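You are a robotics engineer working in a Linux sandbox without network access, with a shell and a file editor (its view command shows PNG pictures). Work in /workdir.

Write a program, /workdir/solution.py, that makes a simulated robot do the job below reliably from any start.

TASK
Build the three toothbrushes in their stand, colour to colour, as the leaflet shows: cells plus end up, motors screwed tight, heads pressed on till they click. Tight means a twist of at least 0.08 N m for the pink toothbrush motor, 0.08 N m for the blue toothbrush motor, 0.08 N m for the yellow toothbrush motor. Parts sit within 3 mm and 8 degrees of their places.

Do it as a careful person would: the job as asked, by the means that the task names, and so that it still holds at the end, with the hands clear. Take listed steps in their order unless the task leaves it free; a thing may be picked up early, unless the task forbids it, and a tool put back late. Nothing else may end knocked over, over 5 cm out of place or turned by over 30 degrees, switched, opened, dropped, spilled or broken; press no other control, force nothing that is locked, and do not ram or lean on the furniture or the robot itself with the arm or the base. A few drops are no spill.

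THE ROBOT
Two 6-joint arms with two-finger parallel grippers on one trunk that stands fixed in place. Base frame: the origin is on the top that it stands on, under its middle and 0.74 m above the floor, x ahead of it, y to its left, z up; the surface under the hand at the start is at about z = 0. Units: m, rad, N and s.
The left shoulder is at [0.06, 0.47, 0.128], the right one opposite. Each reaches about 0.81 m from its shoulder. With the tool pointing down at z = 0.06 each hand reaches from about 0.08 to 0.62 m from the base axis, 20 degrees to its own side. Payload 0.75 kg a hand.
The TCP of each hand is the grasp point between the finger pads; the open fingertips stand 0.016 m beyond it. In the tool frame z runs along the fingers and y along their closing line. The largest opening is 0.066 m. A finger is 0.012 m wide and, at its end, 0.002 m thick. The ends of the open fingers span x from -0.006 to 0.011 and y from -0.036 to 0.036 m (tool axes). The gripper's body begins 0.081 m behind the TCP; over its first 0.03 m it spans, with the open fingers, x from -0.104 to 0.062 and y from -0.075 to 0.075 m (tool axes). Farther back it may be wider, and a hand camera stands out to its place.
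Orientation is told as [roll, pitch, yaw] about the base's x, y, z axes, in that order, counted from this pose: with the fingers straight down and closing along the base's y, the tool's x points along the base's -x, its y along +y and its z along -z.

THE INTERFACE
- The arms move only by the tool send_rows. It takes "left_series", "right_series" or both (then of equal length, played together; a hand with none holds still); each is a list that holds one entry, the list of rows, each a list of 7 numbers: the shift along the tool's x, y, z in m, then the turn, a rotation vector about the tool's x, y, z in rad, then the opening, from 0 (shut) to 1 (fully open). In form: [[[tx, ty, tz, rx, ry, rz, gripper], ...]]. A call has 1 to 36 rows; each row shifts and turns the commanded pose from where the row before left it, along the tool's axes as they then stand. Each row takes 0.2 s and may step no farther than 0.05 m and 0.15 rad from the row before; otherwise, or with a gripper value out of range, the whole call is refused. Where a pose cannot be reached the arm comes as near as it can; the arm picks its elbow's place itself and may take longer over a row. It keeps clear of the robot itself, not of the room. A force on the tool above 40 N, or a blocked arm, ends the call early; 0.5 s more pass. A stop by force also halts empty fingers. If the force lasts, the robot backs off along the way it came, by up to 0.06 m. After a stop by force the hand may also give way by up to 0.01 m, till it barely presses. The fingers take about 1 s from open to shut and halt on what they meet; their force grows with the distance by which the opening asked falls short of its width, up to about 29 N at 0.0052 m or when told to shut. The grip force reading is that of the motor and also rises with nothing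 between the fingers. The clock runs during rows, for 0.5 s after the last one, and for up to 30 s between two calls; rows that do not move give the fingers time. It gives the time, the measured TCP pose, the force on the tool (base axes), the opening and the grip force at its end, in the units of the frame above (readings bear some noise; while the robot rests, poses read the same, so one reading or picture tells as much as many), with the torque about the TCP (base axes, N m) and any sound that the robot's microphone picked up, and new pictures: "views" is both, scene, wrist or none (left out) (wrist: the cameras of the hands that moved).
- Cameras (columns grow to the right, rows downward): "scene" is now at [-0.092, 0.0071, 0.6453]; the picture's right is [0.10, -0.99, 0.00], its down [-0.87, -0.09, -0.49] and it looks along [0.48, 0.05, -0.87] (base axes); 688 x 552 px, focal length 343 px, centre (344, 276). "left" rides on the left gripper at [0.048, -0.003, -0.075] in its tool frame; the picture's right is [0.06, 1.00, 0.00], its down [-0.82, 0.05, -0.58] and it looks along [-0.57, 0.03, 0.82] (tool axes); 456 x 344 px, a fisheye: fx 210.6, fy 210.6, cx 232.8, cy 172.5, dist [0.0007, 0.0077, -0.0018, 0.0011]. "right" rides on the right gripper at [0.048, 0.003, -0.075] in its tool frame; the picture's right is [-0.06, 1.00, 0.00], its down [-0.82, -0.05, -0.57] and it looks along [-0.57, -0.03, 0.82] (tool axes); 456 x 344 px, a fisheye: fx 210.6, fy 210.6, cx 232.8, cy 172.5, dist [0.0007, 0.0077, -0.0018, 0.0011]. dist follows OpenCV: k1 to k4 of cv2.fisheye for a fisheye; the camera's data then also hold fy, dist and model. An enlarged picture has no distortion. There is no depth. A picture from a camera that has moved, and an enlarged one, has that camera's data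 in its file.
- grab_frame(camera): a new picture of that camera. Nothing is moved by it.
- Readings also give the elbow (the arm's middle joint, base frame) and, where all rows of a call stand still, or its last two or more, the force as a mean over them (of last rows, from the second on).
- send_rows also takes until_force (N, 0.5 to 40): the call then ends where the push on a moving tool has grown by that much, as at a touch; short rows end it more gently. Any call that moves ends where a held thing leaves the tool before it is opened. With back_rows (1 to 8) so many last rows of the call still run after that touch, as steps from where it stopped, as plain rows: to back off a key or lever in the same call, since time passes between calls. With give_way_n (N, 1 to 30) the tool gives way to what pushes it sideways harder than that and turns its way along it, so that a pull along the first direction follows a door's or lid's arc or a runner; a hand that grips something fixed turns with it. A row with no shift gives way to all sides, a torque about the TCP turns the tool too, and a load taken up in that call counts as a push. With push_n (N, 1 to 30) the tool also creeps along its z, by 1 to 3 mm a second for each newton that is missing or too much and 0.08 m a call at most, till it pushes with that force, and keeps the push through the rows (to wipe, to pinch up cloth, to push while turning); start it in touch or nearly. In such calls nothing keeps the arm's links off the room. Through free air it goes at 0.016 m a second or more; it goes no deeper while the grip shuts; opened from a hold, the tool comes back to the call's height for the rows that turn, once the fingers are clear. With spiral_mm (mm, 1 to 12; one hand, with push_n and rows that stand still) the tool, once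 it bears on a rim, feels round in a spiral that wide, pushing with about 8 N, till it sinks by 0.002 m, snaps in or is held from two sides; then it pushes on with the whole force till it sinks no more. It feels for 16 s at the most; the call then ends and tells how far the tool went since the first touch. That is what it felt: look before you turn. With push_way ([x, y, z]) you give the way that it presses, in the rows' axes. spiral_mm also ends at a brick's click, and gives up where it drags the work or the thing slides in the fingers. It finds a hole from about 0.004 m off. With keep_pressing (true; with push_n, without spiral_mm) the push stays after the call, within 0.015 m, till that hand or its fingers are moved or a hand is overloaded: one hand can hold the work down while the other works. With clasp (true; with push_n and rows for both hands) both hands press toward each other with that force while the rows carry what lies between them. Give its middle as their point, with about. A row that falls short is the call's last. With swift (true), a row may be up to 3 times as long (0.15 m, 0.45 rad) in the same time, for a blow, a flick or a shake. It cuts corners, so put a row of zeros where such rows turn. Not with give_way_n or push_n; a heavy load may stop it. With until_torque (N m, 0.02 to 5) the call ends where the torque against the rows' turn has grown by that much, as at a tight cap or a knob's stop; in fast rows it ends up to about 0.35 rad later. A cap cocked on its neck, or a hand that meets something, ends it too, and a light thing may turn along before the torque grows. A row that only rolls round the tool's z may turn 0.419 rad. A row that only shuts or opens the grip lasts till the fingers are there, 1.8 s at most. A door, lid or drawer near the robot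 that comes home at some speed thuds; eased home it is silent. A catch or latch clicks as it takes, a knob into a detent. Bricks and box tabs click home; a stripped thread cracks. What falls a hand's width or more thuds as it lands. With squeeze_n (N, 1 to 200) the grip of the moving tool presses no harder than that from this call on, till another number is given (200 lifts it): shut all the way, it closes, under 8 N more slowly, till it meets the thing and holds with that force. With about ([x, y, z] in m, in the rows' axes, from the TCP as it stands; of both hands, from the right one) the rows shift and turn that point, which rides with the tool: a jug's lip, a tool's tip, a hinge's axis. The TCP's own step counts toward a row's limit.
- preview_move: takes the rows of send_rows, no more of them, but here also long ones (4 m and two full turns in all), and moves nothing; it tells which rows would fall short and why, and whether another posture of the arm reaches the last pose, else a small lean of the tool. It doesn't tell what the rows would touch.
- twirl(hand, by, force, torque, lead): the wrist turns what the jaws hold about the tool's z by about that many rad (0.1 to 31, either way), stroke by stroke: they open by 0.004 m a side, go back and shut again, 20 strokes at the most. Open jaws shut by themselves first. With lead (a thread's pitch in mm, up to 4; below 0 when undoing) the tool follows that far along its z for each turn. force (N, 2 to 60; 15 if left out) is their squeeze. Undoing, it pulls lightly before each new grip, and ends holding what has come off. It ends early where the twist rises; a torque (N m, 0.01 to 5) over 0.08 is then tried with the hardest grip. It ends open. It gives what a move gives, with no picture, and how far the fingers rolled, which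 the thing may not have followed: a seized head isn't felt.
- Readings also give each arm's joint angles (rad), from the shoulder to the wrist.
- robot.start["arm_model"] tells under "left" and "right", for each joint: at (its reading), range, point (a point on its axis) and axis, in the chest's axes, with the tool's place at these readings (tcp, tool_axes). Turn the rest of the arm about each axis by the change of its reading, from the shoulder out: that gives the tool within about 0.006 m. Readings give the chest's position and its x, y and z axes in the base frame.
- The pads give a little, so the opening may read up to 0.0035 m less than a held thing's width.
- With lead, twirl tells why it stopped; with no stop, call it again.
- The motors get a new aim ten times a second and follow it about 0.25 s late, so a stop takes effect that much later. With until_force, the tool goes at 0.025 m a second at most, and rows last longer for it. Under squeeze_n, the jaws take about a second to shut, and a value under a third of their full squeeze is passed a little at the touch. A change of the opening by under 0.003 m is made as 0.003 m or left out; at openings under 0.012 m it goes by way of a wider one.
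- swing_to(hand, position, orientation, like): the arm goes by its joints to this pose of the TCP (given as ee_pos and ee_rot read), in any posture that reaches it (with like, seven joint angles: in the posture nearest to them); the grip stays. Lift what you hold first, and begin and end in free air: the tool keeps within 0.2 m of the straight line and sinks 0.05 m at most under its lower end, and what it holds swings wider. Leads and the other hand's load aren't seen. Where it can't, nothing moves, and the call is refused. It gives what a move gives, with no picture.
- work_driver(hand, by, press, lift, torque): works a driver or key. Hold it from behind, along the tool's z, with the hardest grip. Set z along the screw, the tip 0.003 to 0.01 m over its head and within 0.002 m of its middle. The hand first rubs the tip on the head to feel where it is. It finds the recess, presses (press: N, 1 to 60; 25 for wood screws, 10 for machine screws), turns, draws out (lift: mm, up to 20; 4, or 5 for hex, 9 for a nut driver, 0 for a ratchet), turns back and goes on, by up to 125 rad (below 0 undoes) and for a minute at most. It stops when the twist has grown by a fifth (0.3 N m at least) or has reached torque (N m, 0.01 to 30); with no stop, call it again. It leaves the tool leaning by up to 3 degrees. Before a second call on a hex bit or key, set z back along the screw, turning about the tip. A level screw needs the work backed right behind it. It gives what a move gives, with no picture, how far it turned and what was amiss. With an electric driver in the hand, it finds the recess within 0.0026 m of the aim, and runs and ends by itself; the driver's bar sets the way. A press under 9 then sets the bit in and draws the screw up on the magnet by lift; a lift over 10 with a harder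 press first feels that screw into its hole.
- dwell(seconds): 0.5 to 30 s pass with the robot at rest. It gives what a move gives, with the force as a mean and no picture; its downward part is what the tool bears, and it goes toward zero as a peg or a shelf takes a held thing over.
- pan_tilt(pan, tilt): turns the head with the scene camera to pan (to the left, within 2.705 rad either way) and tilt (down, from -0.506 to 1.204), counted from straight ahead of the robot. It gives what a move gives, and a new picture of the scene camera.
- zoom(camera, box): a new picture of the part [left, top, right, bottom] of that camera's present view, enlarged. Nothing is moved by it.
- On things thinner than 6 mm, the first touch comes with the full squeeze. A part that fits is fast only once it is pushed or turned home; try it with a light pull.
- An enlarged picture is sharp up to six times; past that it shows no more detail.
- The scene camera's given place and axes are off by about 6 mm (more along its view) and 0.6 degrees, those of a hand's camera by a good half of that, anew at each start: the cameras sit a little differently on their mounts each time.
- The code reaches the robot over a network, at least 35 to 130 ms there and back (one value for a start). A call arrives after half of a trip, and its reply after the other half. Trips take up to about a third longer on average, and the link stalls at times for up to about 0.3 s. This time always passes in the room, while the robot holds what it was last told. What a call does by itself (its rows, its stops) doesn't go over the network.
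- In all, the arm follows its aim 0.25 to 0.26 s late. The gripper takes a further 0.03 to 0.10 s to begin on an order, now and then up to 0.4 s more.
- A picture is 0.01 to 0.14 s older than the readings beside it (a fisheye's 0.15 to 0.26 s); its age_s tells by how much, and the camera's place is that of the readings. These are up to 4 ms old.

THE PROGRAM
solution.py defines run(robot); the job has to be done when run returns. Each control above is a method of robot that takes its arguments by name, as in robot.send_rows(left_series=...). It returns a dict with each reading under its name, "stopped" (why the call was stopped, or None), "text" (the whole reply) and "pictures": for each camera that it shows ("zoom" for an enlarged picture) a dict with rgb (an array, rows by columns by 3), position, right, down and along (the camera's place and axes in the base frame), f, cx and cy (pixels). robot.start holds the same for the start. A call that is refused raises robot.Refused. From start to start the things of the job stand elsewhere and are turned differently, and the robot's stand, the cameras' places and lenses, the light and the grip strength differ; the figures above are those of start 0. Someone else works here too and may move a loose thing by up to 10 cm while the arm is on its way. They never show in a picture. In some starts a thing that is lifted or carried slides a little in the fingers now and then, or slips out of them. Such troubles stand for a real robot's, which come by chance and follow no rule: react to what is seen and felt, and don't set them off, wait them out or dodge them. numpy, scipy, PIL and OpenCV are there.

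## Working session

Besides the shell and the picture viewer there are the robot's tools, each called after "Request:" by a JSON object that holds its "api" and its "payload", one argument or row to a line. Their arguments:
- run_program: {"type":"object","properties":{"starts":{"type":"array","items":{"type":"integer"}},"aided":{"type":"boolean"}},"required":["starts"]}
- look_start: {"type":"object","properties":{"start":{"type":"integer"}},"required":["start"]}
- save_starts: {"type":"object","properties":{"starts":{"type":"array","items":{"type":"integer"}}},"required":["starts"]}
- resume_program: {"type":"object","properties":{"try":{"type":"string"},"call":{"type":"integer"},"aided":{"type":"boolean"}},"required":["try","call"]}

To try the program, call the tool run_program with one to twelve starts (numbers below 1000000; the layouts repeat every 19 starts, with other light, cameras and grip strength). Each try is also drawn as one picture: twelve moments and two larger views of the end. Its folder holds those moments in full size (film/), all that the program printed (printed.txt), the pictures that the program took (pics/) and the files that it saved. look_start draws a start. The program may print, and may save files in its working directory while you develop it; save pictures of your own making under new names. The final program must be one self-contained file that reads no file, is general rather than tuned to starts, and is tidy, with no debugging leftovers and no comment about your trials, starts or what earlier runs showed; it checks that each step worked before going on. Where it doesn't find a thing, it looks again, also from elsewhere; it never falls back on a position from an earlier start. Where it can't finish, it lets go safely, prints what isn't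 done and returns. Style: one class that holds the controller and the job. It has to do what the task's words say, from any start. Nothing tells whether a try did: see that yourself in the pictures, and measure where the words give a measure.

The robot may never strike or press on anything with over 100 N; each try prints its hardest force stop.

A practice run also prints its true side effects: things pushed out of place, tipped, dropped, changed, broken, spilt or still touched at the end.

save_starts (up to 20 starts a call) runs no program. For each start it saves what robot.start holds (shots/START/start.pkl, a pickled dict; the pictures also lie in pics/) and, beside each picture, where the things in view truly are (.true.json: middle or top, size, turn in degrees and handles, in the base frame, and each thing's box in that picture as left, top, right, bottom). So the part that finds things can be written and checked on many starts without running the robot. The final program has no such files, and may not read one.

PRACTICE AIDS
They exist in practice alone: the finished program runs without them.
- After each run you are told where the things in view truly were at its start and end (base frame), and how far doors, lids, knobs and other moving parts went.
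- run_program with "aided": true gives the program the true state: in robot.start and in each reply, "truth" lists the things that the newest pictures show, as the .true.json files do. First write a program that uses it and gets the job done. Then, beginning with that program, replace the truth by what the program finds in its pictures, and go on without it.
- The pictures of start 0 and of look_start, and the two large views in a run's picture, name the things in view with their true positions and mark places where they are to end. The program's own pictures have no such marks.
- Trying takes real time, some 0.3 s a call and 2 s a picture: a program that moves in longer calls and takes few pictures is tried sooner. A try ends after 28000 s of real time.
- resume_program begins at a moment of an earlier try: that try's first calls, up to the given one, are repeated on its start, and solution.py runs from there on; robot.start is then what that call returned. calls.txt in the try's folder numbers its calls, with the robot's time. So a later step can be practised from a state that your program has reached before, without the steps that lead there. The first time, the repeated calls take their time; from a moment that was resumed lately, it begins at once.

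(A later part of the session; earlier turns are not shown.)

```bash
cd /workdir; cat src/g_control.py
```

```text
# ---------------------------------------------------------------------------------------------------------------------
# The controller and the job

MOST_STEPS, MOST_TROUBLES = 90, 12


class ToothbrushBuilder:
    """Finds the parts, moves the arms and builds the toothbrushes step by step as the leaflet shows."""

    def __init__(self, robot):
        self.robot = robot
        self.arms = [make_arm(robot.start, name) for name in ('left', 'right')]
        self.gains = {name: white_gains(picture['rgb']) for name, picture in robot.start['pictures'].items()}
        self.parts = [make_part(kind, PURPLE if kind == 'cell' else colour) for kind in FORMS for colour in POCKET_Y]
        self.fixtures = fixed_obstacles()
        self.surroundings, self.covers, self.clicked = [], [], False
        self.note(robot.start)

    # Moving ----------------------------------------------------------------------------------------------------------

    def note(self, reply):
        for arm in self.arms:
            arm.read = solve_joints(arm, tool_reading(reply, arm.name))
            arm.opening = reply[arm.name + '_opening']
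        self.clicked = self.clicked or 'snap' in str(reply.get('heard'))
        return reply

    def known_parts(self, without=()):
        return [part for part in self.parts if part.pose is not None and not any(part is other for other in without)]

    def obstacles(self, without=()):
        """All that the hands must keep clear of: the fixtures, their surroundings, the robot itself and the parts."""
        return (self.fixtures + self.surroundings + robot_obstacles(self.arms)
                + [piece for part in self.known_parts(without) for piece in part_obstacles(part.form, part.pose)])

    def align_aim(self, arm):
        """Gives the arm an absolute aim in free air where it stands, after which its rows can be reckoned exactly."""
        arm.way, arm.trim = np.zeros(6), np.zeros(6)
        arm.aim = arm.read + lead(arm, arm.read)
        tool = links(arm, arm.aim).tool
        self.note(self.robot.swing_to(hand=arm.name, position=tool[:3, 3].tolist(), orientation=Rotation.from_matrix(
            tool[:3, :3] @ TOOL_DOWN).as_euler('xyz').tolist()))

    def send(self, arm, rows):
        reply = self.note(self.robot.send_rows(**{arm.name + '_series': [rows]}))
        if reply['stopped']:
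            arm.aim = arm.read
            raise RuntimeError(f"the {arm.name} arm was stopped: {reply['stopped']}")
        return reply

    def rows_along(self, arm, start, way, pace):
        """Rows that lead the arm evenly from these readings through these true joint angles."""
        way = np.vstack([start, read_joints(arm, way)])
        tools = links(arm, way).tool
        steps = np.array([offset(b, a) for a, b in zip(tools, tools[1:])])
        gone = np.cumsum([0, *np.maximum(norm(steps[:, :3]) / pace, norm(steps[:, 3:]) / min(6 * pace, 0.12)) + 1e-9])
        marks = np.linspace(0, gone[-1], int(np.ceil(gone[-1])) + 1)
        if len(marks) > 3:
            marks = np.concatenate([[0, marks[1] / 3], marks[1:-1], [marks[-1] - marks[1] / 3, marks[-1]]])
        rows, turned = [], start
        for joints in np.column_stack([np.interp(marks[1:], gone, angles) for angles in way.T]):
            moving = np.abs(joints - turned) > 0.0006
            arm.way, turned = np.where(moving, np.sign(joints - turned), arm.way), np.where(moving, joints, turned)
            rows += rows_to(arm, joints + lead(arm, joints) + arm.trim)
        return rows

    def follow(self, arm, legs, pace=0.035, still=0, trim=True):
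        """Moves along the legs, each a sequence of true joint angles; what it then lacks trims its further aims."""
        starts = [arm.read] + [read_joints(arm, leg[-1]) for leg in legs]
        rows = [row for start, leg in zip(starts, legs) for row in self.rows_along(arm, start, leg, pace)]
        rows += [[0.0] * 6 + [arm.grip]] * still
        for first in range(0, len(rows), 36):
            reply = self.send(arm, rows[first:first + 36])
        lag = arm.aim - arm.read - lead(arm, arm.read) - arm.trim
        if trim and np.abs(lag[:3]).max() > 0.04:
            self.trace('SHORT', lag=lag * 1000, q=arm.read)
            self.align_aim(arm)
            raise RuntimeError(f'the {arm.name} arm falls short of its aim')
        if trim:
            arm.trim = np.clip(arm.trim + 0.25 * np.clip(lag, -0.02, 0.02), -0.015, 0.015)
        return reply

    def slide(self, arm, tool, pace=0.015, **options):
        return self.follow(arm, [joints_for(arm, straight(tool_pose(arm), tool)[1:])], pace, **options)

    def jog(self, arm, turns):
        """Turns single joints; the others are relieved of all strain, so that their friction holds them."""
        arm.way = np.sign(turns)
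        self.send(arm, rows_to(arm, arm.read + turns + lead(arm, arm.read) + arm.trim))

    def home_in(self, arm, point, target, weights, within):
        """Jogs a point of the tool frame till its weighted miss of the target is small; tells whether it got there."""
        urge, log = np.zeros(6), []
        for attempt in range(25):
            place, slopes = point_slopes(arm, point)
            miss = weights @ (target - place)
            log.append(norm(miss) * 1000)
            if norm(miss) < within + 0.00003 * attempt:
                self.trace('  homed', log=np.array(log), d=(place - target) * 1000)
                return True
            if norm(target - place) > 0.008:
                break
            turns, before = least_jog(weights @ slopes, miss), arm.read
            urge = np.where(urge * turns > 0, urge, 0)
            self.jog(arm, turns + urge)
            urge = np.where(np.abs(arm.read - before) < 0.0007, np.clip(urge + 0.002 * np.sign(turns), -0.01, 0.01), 0)
        self.trace('  NOT homed', log=np.array(log), d=(place - target) * 1000)
        return False

    def settle(self, arm, tool, within=0.0005):
        """Corrects the fingertips' place, above all along their closing line; tells whether they got there."""
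        return self.home_in(arm, FINGERTIP * Z, apply(tool, FINGERTIP * Z), (tool[:3, :3] * [0.45, 1, 0.45]).T, within)

    def line_up(self, arm, mouth, height, within=0.0004):
        """Brings the held part's foot, at about this height, onto the arc on which the shoulder lowers it to the mouth."""
        foot, slopes = foot_slopes(arm)
        arc = slopes[:, 1] / slopes[2, 1]
        weights = np.diag([1, 1, 1.2]) - np.outer(arc, Z)
        return self.home_in(arm, arm.load.pose[:3, 3], mouth + arc * (height - mouth[2]), weights, within)

    def sink(self, arm, height):
        """Lowers the held part's foot to this height by the shoulder alone."""
        foot, slopes = foot_slopes(arm)
        self.jog(arm, np.eye(6)[1] * (height - foot[2]) / slopes[2, 1])

    def rise(self, arm, height, still=0):
        """Lifts the hand straight up by so much."""
        self.follow(arm, [raised(arm, true_joints(arm), height)], 0.015, still)

    def set_grip(self, arm, opening):
        arm.grip = float(np.clip(opening / FULL_OPENING, 0, 1))
        self.send(arm, [[0.0] * 6 + [arm.grip]])

    def travel(self, arm, goal, still=0):
        """Takes the arm round all obstacles to these true joint angles, with the other one out of its way."""
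        other = next(other for other in self.arms if other is not arm)
        if np.abs(goal - rest_joints(arm)).max() > 0:
            self.park(other)
        balls = hand_balls(max(arm.opening, arm.grip * FULL_OPENING))
        if arm.load:
            balls = np.vstack([balls, load_balls(arm.load.part, arm.load.pose)])
        hand = prism(tool_pose(other) @ frame((-0.02, 0, -0.11)), (0.09, 0.08, 0.13), 0.04)
        way = find_way(arm, true_joints(arm), goal, balls, self.obstacles() + [hand])
        if way.legs is None:
            raise RuntimeError(f'the {arm.name} arm finds no free way')
        legs = [leg for leg in way.legs if np.abs(leg[-1] - leg[0]).max() > 0.002] or [goal[None]]
        self.follow(arm, legs, 0.035 if way.lack < 0.004 else 0.018, still)
        self.trace('travelled', arm=arm.name, lack=way.lack * 1000, n=way.count, d=offset(tool_pose(arm), tool_pose(arm, goal)) * 1000, trim=arm.trim * 1000)

    def may_reach(self, arm, tool):
        """Whether the robot lets the hand go to this pose; it is asked where the pose lies near the arm's own foot."""
        joints = read_joints(arm, joints_for(arm, tool))
        if foot_room(arm, joints) > 0.015:
            return True
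        tools = links(arm, np.linspace(arm.aim, joints + lead(arm, joints), 7)).tool
        rows = [[*offset(inverse(a) @ b, np.eye(4)).tolist(), arm.grip] for a, b in zip(tools, tools[1:])]
        text = self.robot.preview_move(**{arm.name + '_series': [rows]})['text']
        self.trace('PREVIEW', room=foot_room(arm, joints) * 1000, text=text[:90])
        return 'short' not in text

    def park(self, arm):
        if np.abs(true_joints(arm) - rest_joints(arm)).max() > 0.15:
            self.travel(arm, rest_joints(arm), still=2)

    # Seeing ----------------------------------------------------------------------------------------------------------

    def enlarge(self, camera, view, points, least=45, most=110):
        """An enlarged view of these points of the world, taken from where the view was."""
        pixels = project(view, points)
        half = np.clip(np.ptp(pixels, axis=0).max() / 2 + 12, least, most)
        middle = np.clip((pixels.min(0) + pixels.max(0)) / 2, half, view.size - half)
        box = [int(value) for value in (*(middle - half), *(middle + half))]
        return make_view(self.robot.zoom(camera=camera, box=box)['pictures']['zoom'], self.gains[camera], view.pose)

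    def grab(self, camera):
        picture = self.robot.grab_frame(camera=camera)['pictures'][camera]
        return make_view(picture, self.gains[camera], told_pose(picture))

    def scene_views(self):
        """Finds the board with the scene camera and gives enlarged views of the work, or none if it is not seen."""
        view = self.grab('scene')
        board = find_board(view)
        if board is None:
            return []
        for arm in self.arms:
            if norm(offset(base_pose(arm, arm.errors) @ board, np.eye(4))[:2]) > 0.03:
                arm.base, arm.errors[BASE] = inverse(flattened(board)), 0
        view.pose = inverse(board) @ view.pose
        views = [self.enlarge('scene', view, rectangle((-0.17, 0.17), (y - 0.12, y + 0.12), 0.03), most=150)
                 for y in (-0.24, 0.03, 0.30)]
        found = fit(views, BOARD, np.eye(4), np.diag([0.003] * 3 + [0.01] * 3) ** 2, (8, 4, 3, 2), spacing=7)
        self.trace('scene', hits=found.hits, share=found.share, d=offset(found.pose, np.eye(4)) * 1000)
        for view in views:
            view.pose = inverse(found.pose) @ view.pose
        return views

    def snap(self, arm, *details):
        """Takes the hand camera's picture and an enlarged one of each detail, a set of points of the world."""
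        view = self.grab(arm.name)
        view.pose = camera_pose(arm, arm.errors)
        return [view] + [self.enlarge(arm.name, view, points) for points in details]

    def pose_views(self, arm, views):
        hand = [(finger_shapes(arm.opening), tool_pose(arm))]
        for view in views:
            view.pose, view.covers = camera_pose(arm, arm.errors), hand

    def part_covers(self, without=()):
        return [(part.shapes, part.pose) for part in self.known_parts(without)]

    def look(self, arm, *details):
        """Takes pictures with the hand camera and corrects the arm's errors by where the board shows in them."""
        forget_local_errors(arm)
        views = self.snap(arm, *details)
        self.pose_views(arm, views)
        expected = views[0].pose
        slopes = error_slopes(arm, lambda errors: expected @ inverse(camera_pose(arm, errors)))
        spread = slopes @ arm.spread @ slopes.T
        reaches = (24, 16, 10, 6, 3) if np.trace(spread[:3, :3]) > 0.005 ** 2 else (8, 5, 3)
        spread = 4 * spread + np.diag([0.001] * 3 + [0.004] * 3) ** 2
        covers = self.part_covers() + ([(arm.load.part.shapes, tool_pose(arm) @ arm.load.pose)] if arm.load else [])
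        board = fit(views[:1], BOARD, np.eye(4), spread, reaches, covers)
        board = fit(views, BOARD, board.pose, spread, (8, 5, 3, 2), covers, 7)
        self.trace('look', arm=arm.name, hits=board.hits, share=board.share, d=offset(board.pose, np.eye(4)) * 1000)
        if board.hits > 40 and board.share > 0.3:
            learn_errors(arm, slopes, offset(board.pose, np.eye(4)), board.information / 2)
            self.pose_views(arm, views)
        return views

    def calibrate_eye(self, arm):
        """Finds where the hand camera sits by the outlines of the fingertips."""
        tips = apply(tool_pose(arm), [(0.02, 0.034, FINGERTIP), (-0.01, -0.034, 0)])
        view = self.snap(arm, tips)[1]
        view.pose = expected = eye_pose(arm, arm.errors)
        shapes = finger_shapes(arm.opening, -0.014)
        for shape in shapes:
            near_tip = shape.ends[:, :, 2].max(axis=1) > 0
            shape.ends, shape.faces = shape.ends[near_tip], shape.faces[near_tip]
        slopes = error_slopes(arm, lambda errors: expected @ inverse(eye_pose(arm, errors)))
        found = fit([view], shapes, np.eye(4), slopes @ arm.spread @ slopes.T, (40, 24, 12, 6, 3, 2))
        self.trace('eye', arm=arm.name, hits=found.hits, share=found.share, d=offset(found.pose, np.eye(4)) * 1000)
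        if found.share > 0.4:
            information = np.linalg.inv(np.linalg.inv(found.information + np.eye(6)) + np.eye(6) * 0.0003 ** 2)
            learn_errors(arm, slopes, offset(found.pose, np.eye(4)), information)
        return found.share > 0.4

    def measure_load(self, arm, views):
        """Finds how the held part sits between the fingers; tells whether it was seen there."""
        tool, part = tool_pose(arm), arm.load.part
        start = tool @ arm.load.pose
        lever = np.kron(np.eye(2), tool[:3, :3])
        lever[:3, 3:] = cross(tool[:3, :3].T, start[:3, 3] - apply(tool, (PAD_X, 0, FINGERTIP - 0.004))).T
        for loose, reaches in ((1, (24, 16, 10, 6, 4, 3, 2)), (4, (64, 48, 32, 20, 12, 6, 4, 3, 2))):
            spread = lever @ np.diag([0.002 * loose, 0.0003, 0.002 * loose, 0.03, 0.08 * loose, 0.03]) ** 2 @ lever.T
            spread[3:, 3:] += np.outer(start[:3, 2], start[:3, 2]) * 0.1 ** 2 * (part.form.symmetry > 1)
            found = fit(views[-1:], part.shapes, start, spread, reaches, [(BOARD, np.eye(4))] + self.part_covers(), 4, 0.5)
            self.trace('load', part=part.name, hits=found.hits, share=found.share, views=views, shapes=part.shapes,
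                       pose=found.pose, d=offset(inverse(tool) @ found.pose, arm.load.pose) * 1000, true=part)
            if found.share > 0.45 and found.hits > 30:
                arm.load.pose = inverse(tool) @ found.pose
                return True
        return False

    def stack(self, pocket):
        return [part for part in self.parts if part.pocket == pocket]

    def fit_stack(self, views, pocket, lift=0.0):
        """Fits all that is in this pocket as one thing, which stands in it or is lifted by so much."""
        stack = self.stack(pocket)
        shapes = [moved(shape, over_handle(part)) for part in stack for shape in part.shapes]
        start = shifted(stack[0].pose, (stack[0].form.home + lift - stack[0].pose[2, 3]) * Z)
        found = fit(views[-1:], shapes, start, stack_spread(start, 0.0005 + 0.1 * lift), (20, 12, 6, 4, 3, 2),
                    [(BOARD, np.eye(4))] + self.part_covers(stack), 4, 0.5)
        self.trace('stack', top=stack[-1].name, lift=lift * 1000, hits=found.hits, share=found.share, views=views, shapes=shapes, pose=found.pose,
                   at=apply(found.pose @ over_handle(stack[-1]), stack[-1].form.length * Z) * 1000, axis=found.pose[:2, 2] * 1000)
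        return found

    def measure_stack(self, views, pocket):
        """Finds how the work stands in this pocket; tells whether it was seen there."""
        found = self.fit_stack(views, pocket)
        seen = found.share > 0.3 and found.hits > 15
        if seen:
            for part in self.stack(pocket):
                part.pose = found.pose @ over_handle(part)
        return seen

    def refit(self, part, views, spread, least=0.45):
        """Fits a part again near where it is thought to be; tells whether it was seen there."""
        covers, seated = [(BOARD, np.eye(4))] + self.part_covers([part]), part.pocket is not None
        found = fit(views[-1:], part.shapes, part.pose, spread, (32, 20, 12, 6, 4, 3, 2)[1 - seated:], covers, 4, 0.5 * seated)
        if not seated:
            found = fit_spin(views[-1:], part, found, covers, (-0.8, -0.3, 0.3, 0.8, 1.57))
        self.trace('refit', part=part.name, hits=found.hits, share=found.share, views=views, shapes=part.shapes, pose=found.pose,
                   d=offset(found.pose, part.pose) * 1000, true=part)
        if found.share > least and found.hits > 30:
            part.pose = found.pose
        return part.pose is found.pose

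    def hand_views(self, arm, y):
        """Enlarged views from above of the strip of the work that runs across the board at this y."""
        joints = vantage(arm, np.array([0, y, 0]), 0.35, -arm.side * np.pi / 2, self.obstacles())
        if joints is None:
            return []
        self.travel(arm, joints, still=2)
        return self.look(arm, *(rectangle((x - 0.09, x + 0.09), (y - 0.1, y + 0.1), 0.02) for x in (-0.09, 0.09)))[1:]

    def find_surroundings(self, views):
        """Finds the leaflet and any heap on the table, and takes them out of the evidence."""
        leaflet = find_leaflet(views)
        covers = [] if leaflet is None else [(LEAFLET, leaflet)]
        self.surroundings = [prism(pose @ LEAFLET_FACE @ frame((0.149, 0, -0.04)), (0.149, 0.21, 0.04)) for _, pose in covers]
        blank(views, covers + [(BOARD[:2], np.eye(4))])
        for middle, radius in find_clutter(views):
            self.surroundings.append(post(frame([*middle, 0]), radius - 0.008, 0, radius))
            covers.append(([lathe([(radius, 0), (radius, 0.3 * radius), (0.5 * radius, 0.8 * radius)], ANY)], frame([*middle, 0])))
            self.trace('clutter', at=middle * 1000, r=radius * 1000)
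        self.covers = covers + [(BOARD, np.eye(4))]

    def find_parts(self, views, wanted, spots):
        """Searches the views for the wanted parts over these spots; the best fits that do not overlap are taken."""
        for part in wanted:
            part.pose = None
        blank(views, self.covers[:-1] + [(BOARD[:2], np.eye(4))] + self.part_covers())
        for least, count in ((0.55, 2), (0.5, 2), (0.42, 4), (0.32, 6)):
            missing = [part for part in wanted if part.pose is None and (least < 0.55 or part.kind != 'ring')]
            hiding = self.covers + self.part_covers()
            fits = [(name, found) for name, part in {part.name: part for part in missing}.items()
                    for found in find_candidates(views, part, spots, hiding, count + (part.kind == 'cell'))]
            taken = []
            for name, found in sorted(fits, key=lambda pair: -pair[1].share ** 3 * pair[1].hits):
                part = next((part for part in missing if part.name == name and part.pose is None), None)
                self.trace('cand', name=name, hits=found.hits, share=found.share, at=found.pose[:3, 3] * 1000, axis=found.pose[:3, 2])
                if part and found.share > least and found.hits > 15 and not self.overlaps(part, found.pose):
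                    part.pose = fit_spin(views, part, found, hiding, (-1, -0.5, 0.5, 1, 1.57)).pose
                    taken.append((part.shapes, part.pose))
                    self.trace('FOUND', name=name, hits=found.hits, share=found.share, least=least)
            blank(views, taken)

    def overlaps(self, part, pose):
        """Whether the part's axis would run through another part, the stand or, unless it is upright, a holder."""
        others = [piece for other in self.known_parts() for piece in part_obstacles(other.form, other.pose)]
        axis = apply(pose, np.outer([0.2, 0.5, 0.8], part.form.length * Z))
        return gaps(axis, 0.0, others + self.fixtures[1:2 if pose[2, 2] > 0.9 else None]).min() < 0.0005

    def survey(self):
        """Looks the work over from the scene camera and from both hands, and finds all loose parts anew."""
        for arm in self.arms:
            self.set_grip(arm, FULL_OPENING)
            self.park(arm)
        views, wanted = self.scene_views(), [part for part in self.parts if part.pocket is None]
        for strips in (((0.29, 0.11), (-0.24, -0.07)), ((0.40, 0.19, 0.02), (-0.33, -0.15))):
            for arm, places in zip(self.arms, strips):
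                self.look(arm)
                for y in places:
                    views += self.hand_views(arm, y)
                self.park(arm)
            weigh_colours(views)
            self.find_surroundings(views)
            self.find_parts(views, wanted, lattice(np.arange(-0.3, 0.3, 0.004), np.arange(-0.5, 0.52, 0.004)))
            if all(part.pose is not None for part in wanted):
                break
```

```bash
cd /workdir; cat src/h_handling.py src/i_job.py
```

```text
    # Handling --------------------------------------------------------------------------------------------------------

    def inspect(self, arm, part):
        """Measures a loose part from where the hand is; if it has gone, searches the hand camera's whole view."""
        views = self.look(arm, corners(part, part.pose))
        height, tilt, least = (0.0005, 0.01, 0.3) if part.pose[2, 2] > 0.9 else (0.003, 0.1, 0.55)
        if self.refit(part, views, pose_spread(part, part.pose, 0.004, height, tilt, 0.15), least):
            return
        spots = part.pose[:2, 3] + lattice(*[np.arange(-0.16, 0.16, 0.004)] * 2)
        weigh_colours(views)
        self.find_parts(views, [part], spots)
        if part.pose is None:
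            raise RuntimeError(f'the {part.name} is not where it was')

    def come_near(self, move):
        """Brings the hand near the part and measures it; tells whether the planned grasp is still a good one."""
        arm, part, planned = move.arm, move.part, move.part.pose @ move.grasp
        arm.grip = (move.width + SPARE_OPENINGS[-1]) / FULL_OPENING
        self.travel(arm, joints_for(arm, planned @ frame(-move.backoff * Z)), still=2)
        self.inspect(arm, part)
        change = offset(part.pose @ move.grasp, planned)
        costs = rate_stations(arm, np.array([planned, part.pose @ move.grasp]), move.width + SPARE_OPENINGS[0],
                              np.full(2, move.backoff), 0.03, self.obstacles([part]))
        self.trace('  rerated', costs=costs, change=change * 1000)
        return norm(change[:3]) < 0.012 and norm(change[3:]) < 0.2 and costs[1] < costs[0] + 1.2

    def take(self, move):
        """Picks the part up; gives False, with the hand empty, if it misses."""
        arm, part = move.arm, move.part
        tool, back = part.pose @ move.grasp, frame(-move.backoff * Z)
        opening = roomy_opening(arm, tool, move.width, self.obstacles([part]))
        arm.grip, before = opening / FULL_OPENING, tool @ frame(-max(move.backoff - 0.018, 0.02) * Z)
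        self.slide(arm, tool @ back)
        self.slide(arm, before)
        self.settle(arm, before, 0.0008)
        self.slide(arm, tool @ frame(-0.004 * Z), 0.01)
        self.trace('  near', d=offset(tool_pose(arm), tool @ frame(-0.004 * Z)) * 1000, op=arm.opening * 1000)
        self.slide(arm, tool, trim=False)
        if self.settle(arm, tool):
            self.jog(arm, np.zeros(6))
            self.set_grip(arm, 0)
        self.trace('  shut', op=arm.opening * 1000, d=offset(tool_pose(arm), tool) * 1000)
        if not -0.006 < arm.opening - move.width < 0.002:
            arm.shunned.insert(0, tool)
            self.set_grip(arm, opening)
            self.slide(arm, tool @ back)
            self.align_aim(arm)
            return False
        held = inverse(tool_pose(arm)) @ part.pose
        middle = apply(held, apply(move.grasp, PAD_X * X)[2] * Z)
        arm.load = Record(part=part, pose=shifted(held, -middle[1] * Y), width=move.width, backoff=move.backoff)
        part.pose = None
        self.rise(arm, 0.03)
        return True

    def hold_at(self, arm, pose):
        """The tool's pose that brings the held part to this pose."""
        if arm.opening < arm.load.width - 0.006:
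            raise RuntimeError(f'the {arm.load.part.name} has slipped out of the fingers')
        return pose @ inverse(arm.load.pose)

    def lower(self, arm, goal, forces):
        """Lowers the held part straight to the goal or till it clicks; where it sticks, the next of the forces is used."""
        trim = arm.trim
        for force in forces:
            while foot_height(arm) > goal[2, 3] + 0.001 and not self.clicked:
                foot, slopes = foot_slopes(arm)
                step = min(foot[2] - goal[2, 3], 0.002 if force else 0.008)
                arm.trim = trim - force * GIVE_PER_LOAD * slopes[2]
                self.slide(arm, self.hold_at(arm, shifted(goal, (foot[2] - step - goal[2, 3]) * Z)), 0.006, trim=False)
                self.trace('  lower', f=force, d=(foot_slopes(arm)[0] - goal[:3, 3]) * 1000, F=self.force(arm), click=self.clicked)
                if foot[2] - foot_height(arm) < step / 3:
                    break
        arm.trim = trim
        self.jog(arm, np.zeros(6))

    def let_go(self, arm):
        load, tool = arm.load, tool_pose(arm)
        self.set_grip(arm, roomy_opening(arm, tool, load.width, self.obstacles()))
        load.part.pose, arm.load = tool @ load.pose, None
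        self.trace('  opened', d=offset(tool_pose(arm), tool) * 1000, foot=load.part.pose[:3, 3] * 1000)
        self.slide(arm, tool @ frame(-load.backoff * Z), still=2)

    def set_down(self, move):
        """Sets the held part down at the move's goal."""
        arm, part = move.arm, move.part
        self.travel(arm, joints_for(arm, self.hold_at(arm, shifted(move.goal, 0.02 * Z))), still=2)
        self.measure_load(arm, self.look(arm, corners(part, tool_pose(arm) @ arm.load.pose)))
        self.slide(arm, self.hold_at(arm, shifted(move.goal, 0.006 * Z)))
        self.lower(arm, shifted(move.goal, -0.0015 * Z), [0, 2])
        self.let_go(arm)
        part.pose = shifted(move.goal, (part.pose - move.goal)[:3, 3] * [1, 1, 0])
        self.inspect(arm, part)

    def look_at_joint(self, arm, pocket):
        """Takes views of the held part and of the work under it, and measures the part in them."""
        part = arm.load.part
        held = corners(part, tool_pose(arm) @ arm.load.pose)
        views = self.look(arm, np.vstack([held, circle(0.013, part.form.mouth - 0.025, (0, POCKET_Y[pocket]))]))
        self.measure_load(arm, views)
        views[-1].covers = views[-1].covers + [(part.shapes, tool_pose(arm) @ arm.load.pose)]
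        return views

    def find_mouth(self, arm, pocket):
        """Measures the held part and what it goes into or onto; gives the middle of that thing's mouth."""
        views, height = self.look_at_joint(arm, pocket), arm.load.part.form.mouth
        if not self.stack(pocket):
            return over_pocket(pocket, height)[:3, 3]
        self.measure_stack(views, pocket)
        handle = self.stack(pocket)[0].pose
        return apply(handle, (height - handle[2, 3]) * Z)

    def has_caught(self, arm, pocket):
        """Tries a motor or a head with a light pull: once it has caught, the work in the pocket comes up with it."""
        if arm.load.part.kind not in ('motor', 'head'):
            return False
        low = foot_height(arm)
        self.rise(arm, 0.011, still=2)
        lift, views = foot_height(arm) - low, self.look_at_joint(arm, pocket)
        return self.fit_stack(views, pocket, lift).hits > self.fit_stack(views, pocket).hits

    def check_room(self, arm, pose):
        """Makes sure that the hand, as it now holds the part, can bring it to this pose."""
        joints = joints_for(arm, self.hold_at(arm, pose)[None])
        room = clearance(arm, joints, hand_balls(arm.load.width + 0.003), self.obstacles())
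        self.trace('  room', room=room * 1000, slack=slack(arm, joints))
        if room[0] < -0.005 or slack(arm, joints)[0] < -0.07:
            raise RuntimeError(f'the {arm.load.part.name} has slid too far in the fingers')

    def approach(self, arm, goal, pocket, aside):
        """Lines the held part up just over its mouth, to which the goal is moved; tells whether that worked."""
        form = arm.load.part.form
        for _ in range(3):
            goal[:3, 3] = self.find_mouth(arm, pocket) + aside
            self.check_room(arm, shifted(goal, (form.seat - form.mouth) * Z))
            joints = hover_joints(arm, goal, form.rim + 0.012)
            if np.abs(joints - true_joints(arm)).max() < 0.06:
                break
            self.follow(arm, [joints[None]], 0.015, still=2)
        self.follow(arm, [hover_joints(arm, goal, form.rim + 0.005)[None]], 0.015)
        if form.rim > form.mouth:
            if not self.line_up(arm, goal[:3, 3], form.rim + 0.005, 0.001):
                return False
            self.sink(arm, form.mouth + 0.005)
        return self.line_up(arm, goal[:3, 3], form.mouth + 0.005)

    def enter(self, arm, level):
        """Sinks the held part lightly; tells whether it has gone in past a rim at this level."""
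        depth = level - arm.load.part.form.entry
        for harder in (0.0015, 0.003, 0.004):
            self.sink(arm, depth - harder)
            self.trace('  sunk', at=foot_slopes(arm)[0] * 1000, F=self.force(arm))
            if foot_height(arm) < depth:
                return True
        return False

    def push_home(self, arm, goal):
        """Takes the held part from its mouth down to its seat, a head till it clicks; tells whether it got there."""
        part = arm.load.part
        seat = shifted(goal, (part.form.seat - goal[2, 3]) * Z)
        if part.kind != 'head':
            self.lower(arm, seat, [0, 3, 6])
            return foot_height(arm) < part.form.seat + 0.008
        self.lower(arm, shifted(seat, -0.004 * Z), range(3, 25, 3))
        return self.clicked or (self.measure_load(arm, self.look(arm, corners(part, seat)))
                                and foot_height(arm) < part.form.home + 0.001)

    def seat(self, move):
        """Brings the held part to its pocket and into its seat, feeling round for the mouth if it does not go in."""
        arm, part, form = move.arm, move.part, move.part.form
        goal = shifted(move.goal, (form.mouth - form.seat) * Z) @ frame(axes=rotation(HEAD_TURN * Z * (part.kind == 'head')))
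        self.travel(arm, hover_joints(arm, goal, form.rim + 0.012), still=2)
        level = form.mouth
        for aside in 0.0012 * np.array([0 * X, 0 * X, X, Y, -X, -Y, 0 * X, X + Y, -X - Y, X - Y, Y - X]):
            self.clicked = False
            if self.approach(arm, goal, move.pocket, aside):
                entered, stop = self.enter(arm, level), foot_height(arm)
                if (entered or self.has_caught(arm, move.pocket)) and self.push_home(arm, goal):
                    break
                level = np.clip(stop, level, form.mouth + 0.002)
            self.rise(arm, max(form.rim + 0.008 - foot_height(arm), 0.001))
            self.follow(arm, [hover_joints(arm, goal, form.rim + 0.012)[None]], 0.015, still=2)
        else:
            raise RuntimeError(f'the {part.name} does not go in')
        self.clicked = False
        self.let_go(arm)
        part.pocket = move.pocket
        if not self.confirm(arm, part):
            part.pocket = None
            raise RuntimeError(f'the {part.name} is not in its seat')
        part.done = part.kind != 'motor'

    def confirm(self, arm, part):
        """Whether the part that was just let go is seen in its seat, from here or else from other sides."""
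        seat = over_pocket(part.pocket, part.form.seat)
        for heading in (None, 0.8, -0.8):
            if heading is not None:
                joints = vantage(arm, seat[:3, 3], 0.2, heading - arm.side * np.pi / 2, self.obstacles())
                if joints is None:
                    continue
                self.travel(arm, joints, still=2)
            views = self.look(arm, corners(part, part.pose))
            if part.kind in ('cell', 'ring'):
                seen = self.measure_stack(views, part.pocket)
            else:
                seen = self.refit(part, views, stack_spread(part.pose, 0.003), 0.4)
            if seen and part.pose[2, 2] > 0.99 and abs(part.pose[2, 3] - seat[2, 3]) < 0.005:
                return True
        return False

    def screw(self, motor):
        """Turns the motor down on its handle, a few strokes at a time, till the twist tells that it is tight."""
        grasps = np.array([frame((TWIRL_HEIGHT + FINGERTIP) * Z, rotation(spin * Z) @ TOOL_DOWN) for spin in SPINS])
        tools, back, tight = frame(motor.pose[:3, 3]) @ grasps, frame(-0.055 * Z), False
        costs = [rate_stations(arm, tools, TWIRL_OPENING, np.full(len(tools), 0.055), 0, self.obstacles([motor]))
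                 + np.abs(joints_for(arm, tools)[:, 5]) / 10 for arm in self.arms]
        number, spin = np.unravel_index(np.argmin(costs), np.shape(costs))
        arm, tool = self.arms[number], tools[spin]
        self.trace('SCREW', arm=arm.name, cost=np.min(costs))
        arm.grip = TWIRL_OPENING / FULL_OPENING
        self.travel(arm, joints_for(arm, tool @ back), still=2)
        for _ in range(8):
            if not self.refit(motor, self.look(arm, corners(motor, motor.pose)), stack_spread(motor.pose, 0.002), 0.4):
                raise RuntimeError(f'the {motor.name} is not seen on its handle')
            if tight and motor.pose[2, 3] < motor.form.home + 0.0025:
                motor.done = True
                return
            tool = frame(apply(motor.pose, TWIRL_HEIGHT * Z) + FINGERTIP * Z, tool[:3, :3])
            self.slide(arm, tool @ frame(-0.035 * Z))
            self.slide(arm, tool)
            self.home_in(arm, np.zeros(3), tool[:3, 3], np.diag([1, 1, 0.3]), 0.0008)
            if tight:
                self.robot.twirl(hand=arm.name, by=-2, force=15, lead=-THREAD_PITCH)
            reply = self.note(self.robot.twirl(hand=arm.name, by=7, force=15, torque=TIGHT_TWIST, lead=THREAD_PITCH))
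            self.trace('twirled', d=offset(tool_pose(arm), tool) * 1000, op=arm.opening * 1000, x=self.extra(reply))
            tight = 'twist' in (reply['stopped'] or '')
            motor.pose[2, 3] = max(motor.pose[2, 3] - reply['fingers rolled'] * THREAD_PITCH / 2000 / np.pi, motor.form.home)
            arm.way, arm.grip = np.zeros(6), min(arm.opening / FULL_OPENING, 1)
            arm.aim = arm.read + lead(arm, arm.read) + arm.trim
            self.rise(arm, 0.055)
            self.align_aim(arm)
            arm.grip = TWIRL_OPENING / FULL_OPENING
            self.follow(arm, [swing(true_joints(arm), joints_for(arm, tool @ back))], still=2)
        raise RuntimeError(f'the {motor.name} does not come tight')

    # Deciding --------------------------------------------------------------------------------------------------------

    def open_pockets(self, part):
        filled = [other.pocket for other in self.parts if other.kind == part.kind]
        return [pocket for pocket in POCKET_Y if pocket not in filled and part.colour in (pocket, PURPLE)]

    def obstacles_later(self, part):
        """What may be in the part's way when its turn comes: the steps before it and its own in the other pockets."""
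        earlier = KINDS[:KINDS.index(part.kind)]
        seats = [(kind, pocket) for pocket in POCKET_Y for kind in earlier + [part.kind] * (part.colour not in (pocket, PURPLE))]
        return (self.obstacles([part] + [other for other in self.parts if other.kind in earlier])
                + [piece for kind, pocket in seats for piece in part_obstacles(FORMS[kind], over_pocket(pocket, FORMS[kind].home))])

    def best_order(self, parts):
        """The cost of seating the parts in their best order, and the first move of that order."""
        best = Record(cost=np.inf if parts else 0, move=None)
        for part in parts:
            move, taking = plan_direct(self.arms, part, self.open_pockets(part), self.obstacles([part]))
            pose, part.pose, part.pocket = part.pose, over_pocket(move.pocket, part.form.home), move.pocket
            rest = self.best_order([other for other in parts if other is not part])
            part.pose, part.pocket = pose, None
            cost = min(move.cost, taking + detour_cost(part) + 2, 30) ** 2 + 0.95 * rest.cost
            if cost < best.cost:
                best = Record(cost=cost, move=move)
        return best

    def detour(self, move):
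        """A cheaper move for the same part by way of a free place, or None."""
        part = move.part
        return plan_detour(self.arms, part, self.open_pockets(part), self.obstacles([part]), self.obstacles_later(part),
                           min(move.cost - 0.3, 15))

    def choose_move(self, kind):
        """The next move of this step, or None. A part that the work would shut in is first laid out in the open."""
        loose = [part for part in self.known_parts() if part.pocket is None]
        for part in loose:
            if part.kind != kind:
                move, taking = plan_direct(self.arms, part, self.open_pockets(part), self.obstacles_later(part))
                now = self.obstacles([part])
                if move.cost > EASY_COST and min(rate_grasps(arm, part, part.pose, now).min() for arm in self.arms) < taking - 0.3:
                    move = self.detour(move)
                    if move:
                        return move
        move = self.best_order([part for part in loose if part.kind == kind]).move
        if move and move.cost > EASY_COST:
            move = self.detour(move) or move
        return move if move and np.isfinite(move.cost) else None

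    # The job ---------------------------------------------------------------------------------------------------------

    def prepare(self):
        for arm in self.arms:
            self.align_aim(arm)
            self.calibrate_eye(arm)
        for arm in self.arms:
            self.follow(arm, [swing(true_joints(arm), rest_joints(arm))], still=2)

    def advance(self):
        """Does the next thing that the leaflet's first unfinished step needs."""
        for part in self.parts:
            if part.kind == 'motor' and part.pocket is not None and not part.done:
                self.screw(part)
                return
        kind = next(part.kind for part in self.parts if not part.done)
        move = self.choose_move(kind)
        if move is None:
            raise RuntimeError(f'no {kind} is found within reach')
        self.trace('MOVE', part=move.part.name, arm=move.arm.name, cost=move.cost, lean=np.degrees(np.arccos(-move.grasp[2, 2])), w=move.width * 1000, pocket=move.pocket, goal=move.goal[:3, 3] * 1000)
        stations = [move.part.pose @ move.grasp, move.goal @ move.grasp]
        barred = [tool for tool in stations if not self.may_reach(move.arm, tool)]
        move.arm.shunned += barred or stations
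        if barred:
            return
        if self.come_near(move) and self.take(move):
            (self.set_down if move.pocket is None else self.seat)(move)
        del move.arm.shunned[-2:]

    def clear_hands(self):
        """Lifts both hands out of the work, sets down what they hold and parks them."""
        for arm in self.arms:
            if arm.load and arm.opening < arm.load.width - 0.006:
                arm.load = None
            if not arm.load:
                self.set_grip(arm, arm.opening + 0.006)
            arm.trim, height = np.zeros(6), foot_height(arm) if arm.load else tool_pose(arm)[2, 3]
            if height < 0.25:
                self.rise(arm, 0.25 - height)
            self.align_aim(arm)
        for arm in self.arms:
            if arm.load:
                self.set_down(plan_aside(arm, self.obstacles()))
        for arm in self.arms:
            self.park(arm)

    def attempt(self, *actions):
        """Does the actions in turn; tells whether they all went through."""
        try:
            for action in actions:
                action()
        except (RuntimeError, self.robot.Refused) as trouble:
            print(f'Trouble: {trouble}')
            self.trace('TROUBLE', why=str(trouble))
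            return False
        return True

    def build(self):
        """Works through the leaflet. After any trouble the hands are cleared and the work is looked over anew."""
        going, troubles = self.attempt(self.prepare, self.survey), 0
        for _ in range(MOST_STEPS):
            troubles += not going
            if troubles > MOST_TROUBLES or all(part.done for part in self.parts):
                break
            going = self.attempt(self.advance) if going else self.attempt(self.clear_hands, self.survey)
        if not (going and self.attempt(*(partial(self.park, arm) for arm in self.arms))):
            self.attempt(self.clear_hands)
        undone = [part.name for part in self.parts if not part.done]
        print('Not done: ' + ', '.join(undone) if undone else 'All three toothbrushes are built.')


def run(robot):
    ToothbrushBuilder(robot).build()
```

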